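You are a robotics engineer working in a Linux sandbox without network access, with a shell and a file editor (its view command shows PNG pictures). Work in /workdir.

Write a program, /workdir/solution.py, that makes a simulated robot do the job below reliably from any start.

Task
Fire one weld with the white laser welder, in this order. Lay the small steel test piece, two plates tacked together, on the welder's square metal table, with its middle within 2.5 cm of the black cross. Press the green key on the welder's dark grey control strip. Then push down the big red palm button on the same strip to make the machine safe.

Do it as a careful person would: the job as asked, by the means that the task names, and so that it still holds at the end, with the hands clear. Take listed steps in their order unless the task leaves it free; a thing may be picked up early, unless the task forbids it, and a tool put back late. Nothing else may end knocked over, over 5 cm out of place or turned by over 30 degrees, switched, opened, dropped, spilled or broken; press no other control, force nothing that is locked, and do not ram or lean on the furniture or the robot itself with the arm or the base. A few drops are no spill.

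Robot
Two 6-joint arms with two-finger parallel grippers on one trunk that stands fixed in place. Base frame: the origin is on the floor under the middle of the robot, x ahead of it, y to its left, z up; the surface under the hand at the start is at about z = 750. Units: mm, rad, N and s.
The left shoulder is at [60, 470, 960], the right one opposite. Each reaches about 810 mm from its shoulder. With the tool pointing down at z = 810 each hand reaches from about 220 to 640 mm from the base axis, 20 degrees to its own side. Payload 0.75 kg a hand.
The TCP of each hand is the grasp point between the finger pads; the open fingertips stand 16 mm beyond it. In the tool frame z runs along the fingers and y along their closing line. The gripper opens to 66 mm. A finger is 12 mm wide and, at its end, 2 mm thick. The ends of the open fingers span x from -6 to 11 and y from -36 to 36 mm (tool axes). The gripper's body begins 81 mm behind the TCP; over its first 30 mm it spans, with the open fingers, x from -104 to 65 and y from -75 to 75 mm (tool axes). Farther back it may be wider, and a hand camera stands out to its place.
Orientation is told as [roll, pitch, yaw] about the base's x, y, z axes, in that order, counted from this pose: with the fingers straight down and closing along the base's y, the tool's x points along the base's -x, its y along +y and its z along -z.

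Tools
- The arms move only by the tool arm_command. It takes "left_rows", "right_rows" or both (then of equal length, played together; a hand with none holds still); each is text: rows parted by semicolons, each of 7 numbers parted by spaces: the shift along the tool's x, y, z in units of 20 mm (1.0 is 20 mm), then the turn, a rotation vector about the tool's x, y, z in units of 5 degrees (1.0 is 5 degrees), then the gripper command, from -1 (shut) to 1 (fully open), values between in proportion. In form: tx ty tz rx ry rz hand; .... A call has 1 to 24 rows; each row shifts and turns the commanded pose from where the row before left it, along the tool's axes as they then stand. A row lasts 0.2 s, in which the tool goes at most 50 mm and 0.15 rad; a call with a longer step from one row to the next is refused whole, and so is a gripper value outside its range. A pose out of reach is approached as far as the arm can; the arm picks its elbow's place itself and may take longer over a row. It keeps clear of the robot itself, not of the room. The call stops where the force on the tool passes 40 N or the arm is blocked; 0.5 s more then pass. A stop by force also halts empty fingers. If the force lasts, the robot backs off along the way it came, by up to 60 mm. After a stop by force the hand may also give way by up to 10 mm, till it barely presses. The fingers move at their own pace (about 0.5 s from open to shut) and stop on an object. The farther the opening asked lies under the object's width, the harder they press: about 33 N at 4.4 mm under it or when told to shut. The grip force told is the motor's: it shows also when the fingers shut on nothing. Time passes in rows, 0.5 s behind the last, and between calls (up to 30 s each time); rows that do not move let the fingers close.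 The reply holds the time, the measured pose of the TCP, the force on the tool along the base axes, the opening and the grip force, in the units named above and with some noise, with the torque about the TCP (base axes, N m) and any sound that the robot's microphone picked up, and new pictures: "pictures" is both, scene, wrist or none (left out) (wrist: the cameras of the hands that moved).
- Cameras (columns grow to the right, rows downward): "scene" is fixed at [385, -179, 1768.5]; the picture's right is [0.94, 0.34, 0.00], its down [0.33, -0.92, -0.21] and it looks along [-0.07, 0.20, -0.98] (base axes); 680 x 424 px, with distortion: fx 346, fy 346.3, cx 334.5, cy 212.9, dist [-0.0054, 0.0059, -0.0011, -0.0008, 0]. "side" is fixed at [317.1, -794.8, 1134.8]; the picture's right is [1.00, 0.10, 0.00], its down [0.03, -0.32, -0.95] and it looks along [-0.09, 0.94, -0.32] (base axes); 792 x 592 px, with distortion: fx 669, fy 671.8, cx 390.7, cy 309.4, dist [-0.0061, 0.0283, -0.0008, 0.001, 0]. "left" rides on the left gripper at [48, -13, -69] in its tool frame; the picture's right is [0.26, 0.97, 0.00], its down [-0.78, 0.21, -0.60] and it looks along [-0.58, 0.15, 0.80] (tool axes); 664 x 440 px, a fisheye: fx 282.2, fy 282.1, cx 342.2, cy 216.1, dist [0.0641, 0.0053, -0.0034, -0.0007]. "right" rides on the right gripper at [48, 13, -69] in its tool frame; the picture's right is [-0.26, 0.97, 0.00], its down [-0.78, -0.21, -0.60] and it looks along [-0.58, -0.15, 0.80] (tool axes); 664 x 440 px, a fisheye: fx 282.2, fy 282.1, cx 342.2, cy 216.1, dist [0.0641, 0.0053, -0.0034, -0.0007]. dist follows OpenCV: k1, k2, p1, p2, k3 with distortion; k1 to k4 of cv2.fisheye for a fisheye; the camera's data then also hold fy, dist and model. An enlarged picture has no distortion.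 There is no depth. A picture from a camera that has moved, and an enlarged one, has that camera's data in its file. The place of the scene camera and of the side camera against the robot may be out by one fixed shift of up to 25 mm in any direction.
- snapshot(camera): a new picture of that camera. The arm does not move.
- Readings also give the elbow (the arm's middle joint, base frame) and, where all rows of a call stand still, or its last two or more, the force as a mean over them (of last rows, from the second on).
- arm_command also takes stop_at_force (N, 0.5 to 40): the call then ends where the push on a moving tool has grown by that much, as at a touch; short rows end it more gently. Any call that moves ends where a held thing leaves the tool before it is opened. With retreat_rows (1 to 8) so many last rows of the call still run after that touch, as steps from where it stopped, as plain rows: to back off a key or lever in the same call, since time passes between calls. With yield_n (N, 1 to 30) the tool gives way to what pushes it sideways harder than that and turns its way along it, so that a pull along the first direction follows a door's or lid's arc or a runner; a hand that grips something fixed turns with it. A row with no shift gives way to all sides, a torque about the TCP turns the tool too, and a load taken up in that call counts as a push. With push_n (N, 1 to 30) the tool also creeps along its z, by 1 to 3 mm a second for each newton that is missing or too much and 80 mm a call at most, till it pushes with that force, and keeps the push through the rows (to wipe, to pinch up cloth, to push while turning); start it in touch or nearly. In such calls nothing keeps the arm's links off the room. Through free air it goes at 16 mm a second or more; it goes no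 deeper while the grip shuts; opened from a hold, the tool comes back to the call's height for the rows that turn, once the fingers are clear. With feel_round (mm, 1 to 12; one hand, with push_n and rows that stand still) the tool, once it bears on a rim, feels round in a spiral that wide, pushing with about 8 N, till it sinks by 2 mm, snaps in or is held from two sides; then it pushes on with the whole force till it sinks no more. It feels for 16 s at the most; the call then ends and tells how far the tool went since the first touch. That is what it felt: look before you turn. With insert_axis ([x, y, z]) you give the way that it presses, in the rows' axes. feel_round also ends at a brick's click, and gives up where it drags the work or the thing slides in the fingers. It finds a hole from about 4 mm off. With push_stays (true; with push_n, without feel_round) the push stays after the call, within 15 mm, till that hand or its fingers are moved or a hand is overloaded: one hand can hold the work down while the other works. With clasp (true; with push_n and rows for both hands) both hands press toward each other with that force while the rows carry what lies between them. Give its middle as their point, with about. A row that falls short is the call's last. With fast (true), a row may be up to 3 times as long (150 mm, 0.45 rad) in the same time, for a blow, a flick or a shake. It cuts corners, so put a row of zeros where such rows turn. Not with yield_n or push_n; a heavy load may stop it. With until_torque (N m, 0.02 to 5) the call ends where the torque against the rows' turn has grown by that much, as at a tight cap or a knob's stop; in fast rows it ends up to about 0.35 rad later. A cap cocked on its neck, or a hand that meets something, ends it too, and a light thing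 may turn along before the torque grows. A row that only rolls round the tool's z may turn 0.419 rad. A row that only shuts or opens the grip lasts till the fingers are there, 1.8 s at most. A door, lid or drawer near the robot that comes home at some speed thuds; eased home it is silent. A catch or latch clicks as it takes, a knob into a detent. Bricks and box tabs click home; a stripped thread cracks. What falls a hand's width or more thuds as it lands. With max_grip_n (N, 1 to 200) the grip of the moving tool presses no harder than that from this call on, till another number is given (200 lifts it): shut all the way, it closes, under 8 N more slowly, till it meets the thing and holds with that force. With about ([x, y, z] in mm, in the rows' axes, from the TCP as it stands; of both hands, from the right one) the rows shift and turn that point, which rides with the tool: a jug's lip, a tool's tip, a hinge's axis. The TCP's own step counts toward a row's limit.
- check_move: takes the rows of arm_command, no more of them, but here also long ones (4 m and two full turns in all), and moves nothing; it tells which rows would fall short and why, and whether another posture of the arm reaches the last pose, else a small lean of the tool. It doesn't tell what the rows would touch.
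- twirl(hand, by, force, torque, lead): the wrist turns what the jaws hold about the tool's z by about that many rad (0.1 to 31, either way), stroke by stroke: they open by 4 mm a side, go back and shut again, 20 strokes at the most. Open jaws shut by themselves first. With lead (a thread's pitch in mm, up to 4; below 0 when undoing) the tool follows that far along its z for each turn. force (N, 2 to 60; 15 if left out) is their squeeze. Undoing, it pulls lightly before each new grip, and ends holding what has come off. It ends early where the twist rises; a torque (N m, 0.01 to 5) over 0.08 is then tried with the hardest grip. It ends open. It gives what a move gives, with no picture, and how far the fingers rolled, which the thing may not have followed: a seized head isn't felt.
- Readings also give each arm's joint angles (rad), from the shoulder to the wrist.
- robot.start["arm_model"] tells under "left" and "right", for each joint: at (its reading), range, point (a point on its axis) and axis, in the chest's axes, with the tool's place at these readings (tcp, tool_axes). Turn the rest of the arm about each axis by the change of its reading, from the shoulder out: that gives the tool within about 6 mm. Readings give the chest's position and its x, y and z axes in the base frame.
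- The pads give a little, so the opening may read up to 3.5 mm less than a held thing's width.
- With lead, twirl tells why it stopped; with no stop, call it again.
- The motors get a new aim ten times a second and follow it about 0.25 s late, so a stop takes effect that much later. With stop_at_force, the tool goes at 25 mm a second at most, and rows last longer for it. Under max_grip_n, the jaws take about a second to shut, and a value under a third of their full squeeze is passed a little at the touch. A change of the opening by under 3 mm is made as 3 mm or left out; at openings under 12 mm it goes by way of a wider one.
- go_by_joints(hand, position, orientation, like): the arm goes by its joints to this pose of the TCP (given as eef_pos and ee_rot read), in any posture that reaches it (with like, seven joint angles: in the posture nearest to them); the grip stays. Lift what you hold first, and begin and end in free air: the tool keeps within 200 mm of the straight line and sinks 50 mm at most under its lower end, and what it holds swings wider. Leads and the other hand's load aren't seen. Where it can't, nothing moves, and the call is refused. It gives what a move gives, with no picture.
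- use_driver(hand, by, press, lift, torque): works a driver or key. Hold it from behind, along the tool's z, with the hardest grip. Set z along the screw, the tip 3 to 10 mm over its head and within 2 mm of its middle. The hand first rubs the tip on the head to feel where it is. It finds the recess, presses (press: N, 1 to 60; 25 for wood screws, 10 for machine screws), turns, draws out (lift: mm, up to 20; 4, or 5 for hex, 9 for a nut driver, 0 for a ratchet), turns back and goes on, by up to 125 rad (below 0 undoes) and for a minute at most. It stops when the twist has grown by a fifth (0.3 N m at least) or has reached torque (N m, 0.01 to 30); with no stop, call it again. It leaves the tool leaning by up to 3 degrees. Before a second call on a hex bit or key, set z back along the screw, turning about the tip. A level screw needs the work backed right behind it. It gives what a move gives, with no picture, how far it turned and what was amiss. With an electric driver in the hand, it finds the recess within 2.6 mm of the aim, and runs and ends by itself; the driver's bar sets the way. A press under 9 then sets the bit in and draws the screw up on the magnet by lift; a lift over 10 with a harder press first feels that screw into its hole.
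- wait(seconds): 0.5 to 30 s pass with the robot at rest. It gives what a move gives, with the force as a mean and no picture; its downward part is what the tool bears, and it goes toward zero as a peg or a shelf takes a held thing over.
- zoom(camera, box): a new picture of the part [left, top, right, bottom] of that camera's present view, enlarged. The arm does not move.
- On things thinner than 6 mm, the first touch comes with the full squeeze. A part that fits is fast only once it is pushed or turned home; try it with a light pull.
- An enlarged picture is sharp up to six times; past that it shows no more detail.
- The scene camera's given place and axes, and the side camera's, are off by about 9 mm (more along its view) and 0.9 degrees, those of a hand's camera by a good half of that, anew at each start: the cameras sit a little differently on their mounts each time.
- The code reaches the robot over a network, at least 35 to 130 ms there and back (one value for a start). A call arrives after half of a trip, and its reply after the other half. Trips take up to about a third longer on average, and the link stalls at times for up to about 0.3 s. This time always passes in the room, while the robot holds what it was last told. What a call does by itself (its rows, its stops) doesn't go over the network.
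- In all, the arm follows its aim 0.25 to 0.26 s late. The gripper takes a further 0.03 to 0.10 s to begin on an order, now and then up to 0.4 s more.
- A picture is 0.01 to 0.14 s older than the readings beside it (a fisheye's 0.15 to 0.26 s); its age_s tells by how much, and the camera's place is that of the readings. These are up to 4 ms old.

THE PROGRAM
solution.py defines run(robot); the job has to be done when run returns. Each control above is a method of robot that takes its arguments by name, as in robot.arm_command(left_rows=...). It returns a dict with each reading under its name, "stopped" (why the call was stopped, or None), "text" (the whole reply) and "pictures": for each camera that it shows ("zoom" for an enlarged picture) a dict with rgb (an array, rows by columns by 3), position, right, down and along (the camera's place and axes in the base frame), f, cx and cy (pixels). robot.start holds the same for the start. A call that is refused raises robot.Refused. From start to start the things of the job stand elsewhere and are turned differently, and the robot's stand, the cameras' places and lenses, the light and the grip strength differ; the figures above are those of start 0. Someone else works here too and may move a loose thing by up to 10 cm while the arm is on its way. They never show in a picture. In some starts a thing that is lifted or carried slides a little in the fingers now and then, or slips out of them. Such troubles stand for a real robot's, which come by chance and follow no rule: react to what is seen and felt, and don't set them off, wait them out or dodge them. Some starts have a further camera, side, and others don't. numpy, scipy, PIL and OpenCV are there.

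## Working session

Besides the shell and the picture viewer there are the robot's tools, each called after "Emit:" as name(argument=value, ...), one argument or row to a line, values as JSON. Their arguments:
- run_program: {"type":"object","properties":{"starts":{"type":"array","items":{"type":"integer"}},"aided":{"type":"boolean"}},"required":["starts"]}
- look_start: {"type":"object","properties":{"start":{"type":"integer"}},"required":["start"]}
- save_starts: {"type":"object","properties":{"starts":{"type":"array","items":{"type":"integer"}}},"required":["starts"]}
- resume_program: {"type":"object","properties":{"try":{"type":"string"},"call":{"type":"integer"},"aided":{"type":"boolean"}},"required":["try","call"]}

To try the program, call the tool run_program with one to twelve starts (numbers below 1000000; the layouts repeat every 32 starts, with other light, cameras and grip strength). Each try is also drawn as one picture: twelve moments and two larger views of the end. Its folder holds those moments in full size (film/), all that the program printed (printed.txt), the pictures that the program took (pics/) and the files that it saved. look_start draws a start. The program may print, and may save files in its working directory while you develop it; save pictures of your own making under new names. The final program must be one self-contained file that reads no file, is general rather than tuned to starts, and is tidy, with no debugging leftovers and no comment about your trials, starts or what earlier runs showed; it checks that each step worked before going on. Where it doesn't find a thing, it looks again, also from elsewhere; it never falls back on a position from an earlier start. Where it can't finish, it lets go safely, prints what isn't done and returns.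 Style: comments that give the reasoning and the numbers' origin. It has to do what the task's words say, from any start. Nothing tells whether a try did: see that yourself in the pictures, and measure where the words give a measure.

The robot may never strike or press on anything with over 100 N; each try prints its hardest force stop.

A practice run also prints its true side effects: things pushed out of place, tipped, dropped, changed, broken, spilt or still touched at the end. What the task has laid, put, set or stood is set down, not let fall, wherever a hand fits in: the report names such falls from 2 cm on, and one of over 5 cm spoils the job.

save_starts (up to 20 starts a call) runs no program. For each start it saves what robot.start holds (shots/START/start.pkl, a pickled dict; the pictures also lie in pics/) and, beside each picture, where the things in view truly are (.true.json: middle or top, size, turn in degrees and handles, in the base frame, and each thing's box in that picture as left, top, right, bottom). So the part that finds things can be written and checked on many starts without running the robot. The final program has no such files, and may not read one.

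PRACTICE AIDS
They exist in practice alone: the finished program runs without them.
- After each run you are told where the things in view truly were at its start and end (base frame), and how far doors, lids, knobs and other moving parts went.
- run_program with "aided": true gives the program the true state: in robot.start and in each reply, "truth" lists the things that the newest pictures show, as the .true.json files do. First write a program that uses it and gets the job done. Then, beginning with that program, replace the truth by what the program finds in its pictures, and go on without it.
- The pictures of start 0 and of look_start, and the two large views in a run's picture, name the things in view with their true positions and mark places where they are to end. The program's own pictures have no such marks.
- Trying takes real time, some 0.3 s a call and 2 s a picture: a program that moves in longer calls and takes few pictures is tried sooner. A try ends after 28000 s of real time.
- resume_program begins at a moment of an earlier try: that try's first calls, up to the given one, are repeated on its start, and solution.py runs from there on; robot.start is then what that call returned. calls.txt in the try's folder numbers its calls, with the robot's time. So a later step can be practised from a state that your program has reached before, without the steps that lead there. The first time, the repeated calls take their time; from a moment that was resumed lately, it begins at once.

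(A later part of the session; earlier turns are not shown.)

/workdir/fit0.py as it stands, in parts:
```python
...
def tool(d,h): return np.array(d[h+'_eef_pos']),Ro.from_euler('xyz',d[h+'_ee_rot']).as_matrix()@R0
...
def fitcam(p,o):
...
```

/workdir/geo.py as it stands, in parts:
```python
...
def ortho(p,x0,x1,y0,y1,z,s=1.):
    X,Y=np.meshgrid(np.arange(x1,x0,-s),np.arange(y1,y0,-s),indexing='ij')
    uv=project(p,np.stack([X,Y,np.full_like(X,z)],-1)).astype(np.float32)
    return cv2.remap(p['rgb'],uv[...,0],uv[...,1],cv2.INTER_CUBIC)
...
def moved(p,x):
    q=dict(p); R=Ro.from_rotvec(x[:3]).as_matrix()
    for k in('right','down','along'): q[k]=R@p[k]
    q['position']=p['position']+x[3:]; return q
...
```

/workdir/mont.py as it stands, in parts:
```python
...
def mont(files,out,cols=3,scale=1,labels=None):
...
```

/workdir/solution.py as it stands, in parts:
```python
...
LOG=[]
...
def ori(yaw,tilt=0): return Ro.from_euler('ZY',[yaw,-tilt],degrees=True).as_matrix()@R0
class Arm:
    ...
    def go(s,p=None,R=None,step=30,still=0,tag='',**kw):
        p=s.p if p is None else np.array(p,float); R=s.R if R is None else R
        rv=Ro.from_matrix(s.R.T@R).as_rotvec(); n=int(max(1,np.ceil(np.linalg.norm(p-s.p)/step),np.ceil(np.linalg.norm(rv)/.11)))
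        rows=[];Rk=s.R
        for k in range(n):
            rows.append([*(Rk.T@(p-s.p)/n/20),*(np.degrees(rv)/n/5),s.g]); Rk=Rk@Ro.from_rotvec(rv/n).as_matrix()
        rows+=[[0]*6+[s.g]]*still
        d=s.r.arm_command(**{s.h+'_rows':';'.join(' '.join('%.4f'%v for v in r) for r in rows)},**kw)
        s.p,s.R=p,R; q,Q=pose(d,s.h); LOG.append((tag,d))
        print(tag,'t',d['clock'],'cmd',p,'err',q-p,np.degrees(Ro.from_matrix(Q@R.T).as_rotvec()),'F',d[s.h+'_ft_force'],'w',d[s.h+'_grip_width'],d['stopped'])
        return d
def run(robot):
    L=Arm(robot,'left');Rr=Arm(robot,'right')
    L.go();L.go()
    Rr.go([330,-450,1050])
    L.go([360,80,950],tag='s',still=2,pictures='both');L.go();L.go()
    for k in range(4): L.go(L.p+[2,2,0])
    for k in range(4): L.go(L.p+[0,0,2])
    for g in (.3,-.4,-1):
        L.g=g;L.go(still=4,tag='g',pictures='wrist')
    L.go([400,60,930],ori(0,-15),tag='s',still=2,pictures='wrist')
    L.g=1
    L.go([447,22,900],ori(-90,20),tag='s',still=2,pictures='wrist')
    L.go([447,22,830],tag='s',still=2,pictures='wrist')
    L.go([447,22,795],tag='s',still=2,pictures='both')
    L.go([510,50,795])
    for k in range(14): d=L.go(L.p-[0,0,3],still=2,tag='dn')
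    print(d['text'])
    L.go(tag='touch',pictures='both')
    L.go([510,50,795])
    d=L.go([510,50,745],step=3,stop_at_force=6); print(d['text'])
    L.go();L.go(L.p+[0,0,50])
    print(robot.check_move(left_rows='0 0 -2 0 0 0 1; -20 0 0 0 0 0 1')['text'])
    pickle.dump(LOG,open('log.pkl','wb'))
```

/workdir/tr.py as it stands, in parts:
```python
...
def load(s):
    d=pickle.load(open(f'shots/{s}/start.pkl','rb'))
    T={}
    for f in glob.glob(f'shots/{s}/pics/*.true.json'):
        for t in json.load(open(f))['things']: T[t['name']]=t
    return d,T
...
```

View /workdir/v/a.png

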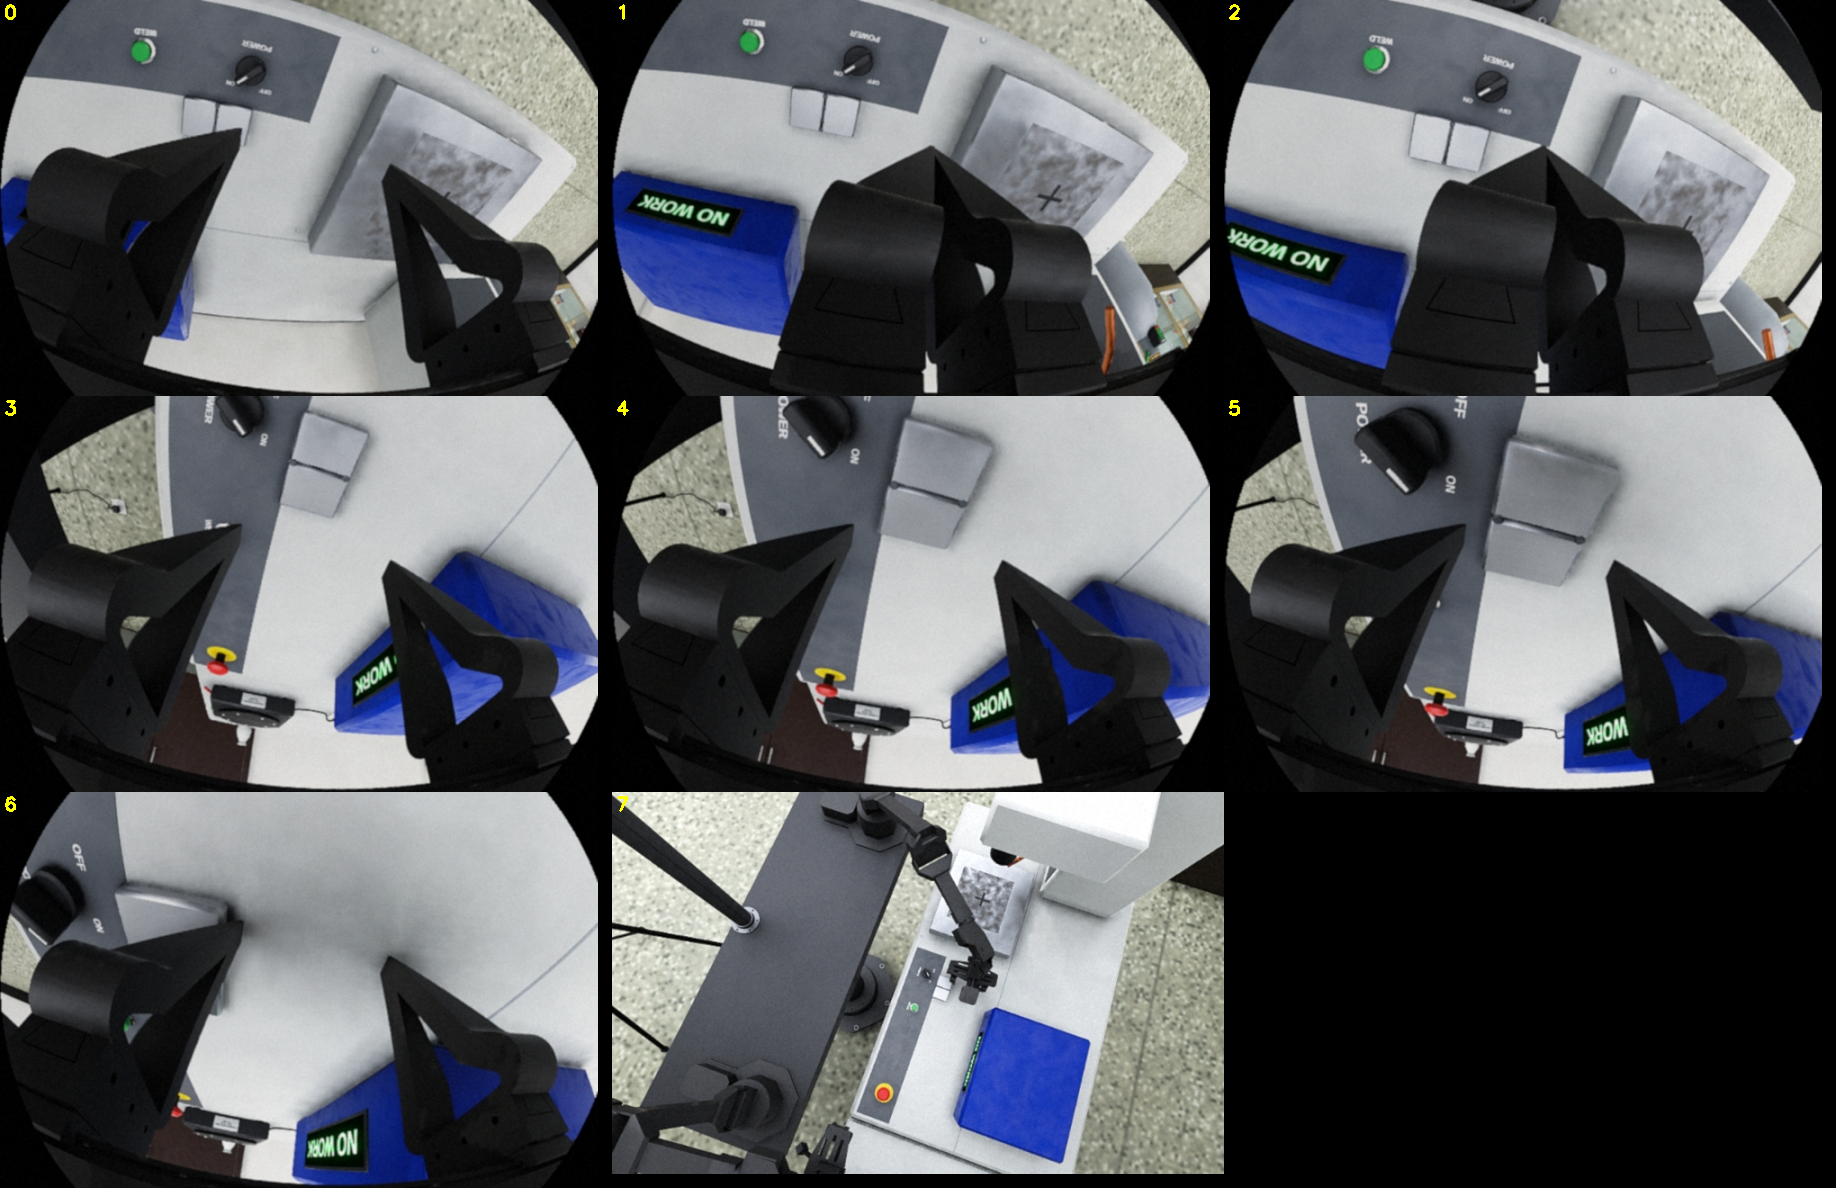

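```bash
cd /workdir; python3 -c "
from fit0 import *
L=pickle.load(open('runs/003_start0/log.pkl','rb'))
o=np.array([470,350,0.]);ims=[]
for tag,d in L:
    p=d.get('pictures',{}).get('left')
    if p is None: continue
    x,n,e,_=fitcam(p,o);t,R=tool(d,'left')
    tip=x[3:]+(Ro.from_rotvec(x[:3]).as_matrix()-np.eye(3))@(t-p['position'])
    print(tag,t,np.degrees(x[:3]),x[3:],tip,n,e,R.T@(p['position']-t))
    if tag=='s': ims.append(ortho(moved(p,x),447-50,447+50,22-60,22+60,756,.33)[...,::-1])
for s in (1,5,8,12,13,14,15,17,19,27,28,29,30,31,23):
    d,T=load(s);o=np.array(T['laser welder table']['top'])*[1,1,0];p=d['pictures']['left'];x,n,e,_=fitcam(p,o);c=T['tacked steel coupon']['centre']
    ims.append(ortho(moved(p,x),c[0]-50,c[0]+50,c[1]-60,c[1]+60,756,.33)[...,::-1])
mont(ims,'v/a.png',5,1)
"
```

```text
s [358.7  80.  954.7] [3.  4.6 2.7] [36.2 14.9  5.6] [29.9 20.6  3. ] 57 0.9981949383515754 [ 47.6 -12.7 -68.8]
g [367.1  87.9 958.7] [ 1.2 -4.8  1.4] [-9.1 22.8  0.6] [-3.8 25.4  5. ] 95 0.2607768116302431 [ 47.8 -12.5 -69.1]
g [367.7  87.  958.8] [ 6.5 -2.9  3.1] [-0.2 -5.4  5.8] [ 2.2  4.7 10.3] 106 0.24047719373287002 [ 47.5 -12.8 -68.6]
g [367.7  87.  958.7] [ 1.2 -4.4  1.5] [-7.9 22.9  1.6] [-3.1 25.6  5.6] 98 0.2744018030917017 [ 47.5 -12.8 -68.7]
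s [399.3  59.3 933.8] [ 4.1 -2.6  3.4] [-1.  13.8  1.2] [ 1.6 21.1  3.7] 95 0.2820127503768059 [ 47.7 -12.7 -68.8]
s [446.3  20.4 888.6] [6.1 0.4 1.9] [-3.7 12.4  8.7] [-1.8 18.5  1.7] 84 0.2442571906595572 [ 47.6 -12.4 -68.8]
s [448.6  17.5 837.1] [5.9 0.8 1.1] [-4.  11.6  7.7] [-3.4 17.2  0.8] 83 0.2110353541971389 [ 47.8 -12.8 -68.8]
s [448.5  18.7 803.3] [5.7 0.5 0.8] [-5.4 11.1  8.3] [-5.  16.4  1.6] 87 0.22992444304928336 [ 47.7 -12.6 -68.5]
touch [514.3  45.7 777.5] [ 2.7 16.5  3.3] [-41.4   2.1 -53.3] [-51.9   4.9 -58.9] 30 0.7361421370359587 [ 47.9 -12.8 -68.6]
```

View /workdir/v/a.png

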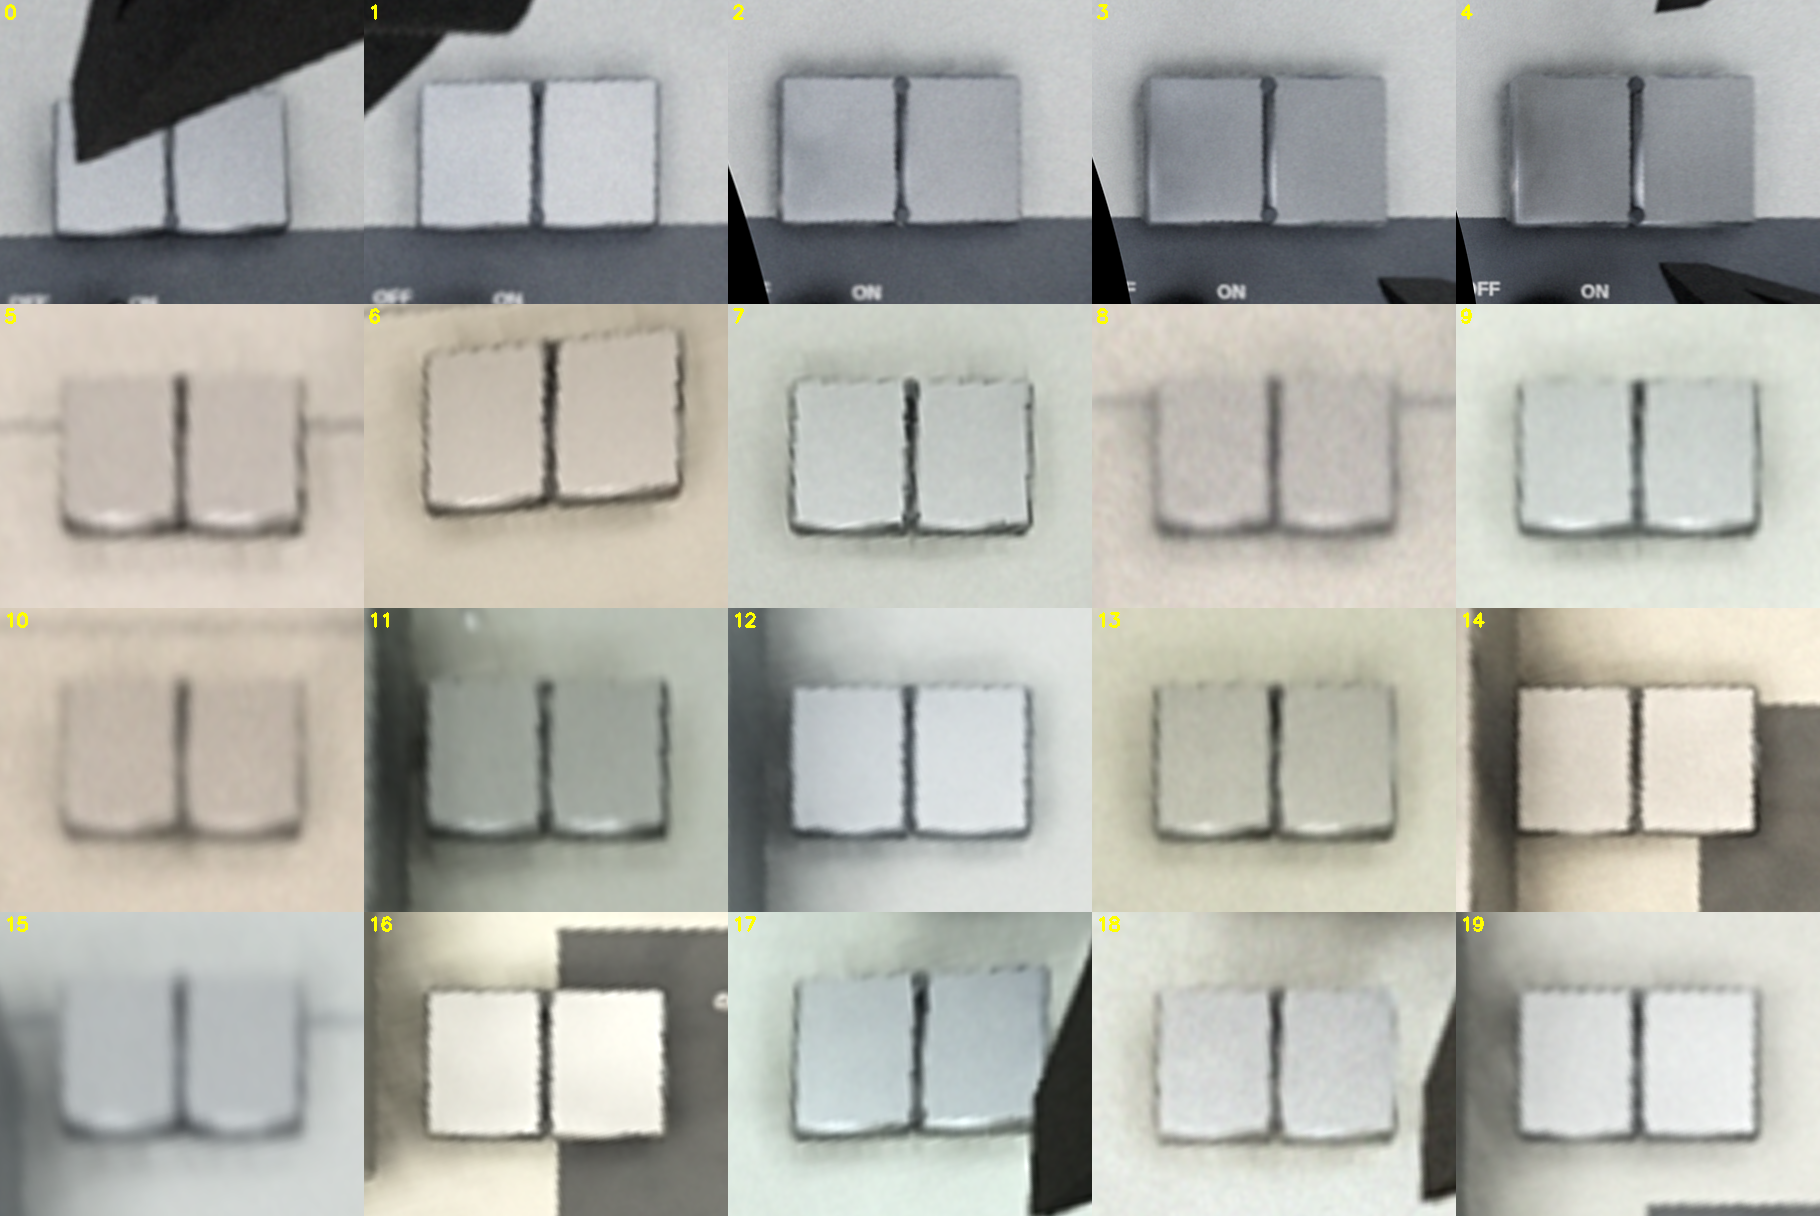

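```bash
cd /workdir; python3 - <<'E'
s=open('solution.py').read()
s=s[:s.index('def run')]
s=s.replace("        d=s.r.arm_command(**{s.h+'_rows':';'.join(' '.join('%.4f'%v for v in r) for r in rows)},**kw)\n",
"""        while rows:
            part,rows=rows[:24],rows[24:]
            d=s.r.arm_command(**{s.h+'_rows':';'.join(' '.join('%.4f'%v for v in r) for r in part)},**({} if rows else kw))
        d['cmd']=(s.h,p,R)
""")
s+='''
def run(robot):
    T={t['name']:t for t in robot.start['truth']}
    o=np.array(T['laser welder weld key']['centre'])*[1,1,0]+[90,420,0]; c=np.array(T['tacked steel coupon']['centre'])*[1,1,0]
    L=Arm(robot,'left');Rr=Arm(robot,'right'); P=dict(tag='s',still=2,pictures='wrist')
    LOG.append(('start',robot.start))
    Rr.go(o+[-70,-700,950],ori(0),**P)
    if abs(c[0]-447)<1:
        p=robot.start['pictures']['side']
        for yaw in (0,90):
            d=Rr.go([310,-130,1000],ori(yaw)); v=np.array([p['right'],p['down'],p['along']])@(np.array([310,-130,1090])-p['position']); u=v[:2]/v[2]*p['f']+[p['cx'],p['cy']]
            LOG.append(('zoom',robot.zoom(camera='side',box=[int(u[0]-170),0,int(u[0]+170),255])))
        Rr.go(o+[-70,-700,950],ori(0))
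    Rr.g=-1
    Rr.go(o+[-90,-700,850],**P)
    Rr.go(o+[-90,-440,880],ori(30,15),**P)
    Rr.go(o+[-90,-420,820],**P)
    Rr.go(o+[-90,-500,950]);Rr.go([300,-450,1000],ori(0))
    L.g=-1
    L.go(o+[-60,-300,980],ori(0),**P)
    L.go(o+[-20,-300,960],ori(0,15),**P)
    L.g=1
    L.go(o+[-20,-300,930],ori(0,10),**P)
    far=np.linalg.norm(c[:2]-[60,470]); t=25 if far<600 else 38
    for yaw,sg in ((-90,1),(90,-1)):
        L.go(o+[-60,-300,920],ori(0))
        L.go(o+[-60,-300,920],ori(yaw,sg*t))
        L.go(c+[0,0,900],**P)
        L.go(c+[0,0,825],**P)
        L.go(o+[-30,-200,870],**P)
        L.go(o+[-30,-100,860],ori(yaw+35,sg*t),**P)
        L.go(o+[-10,0,840],**P)
        L.go(o+[-60,-200,870])
    pickle.dump(LOG,open('log.pkl','wb'))
'''
open('solution.py','w').write(s)
E
```

```text
(no output)
```

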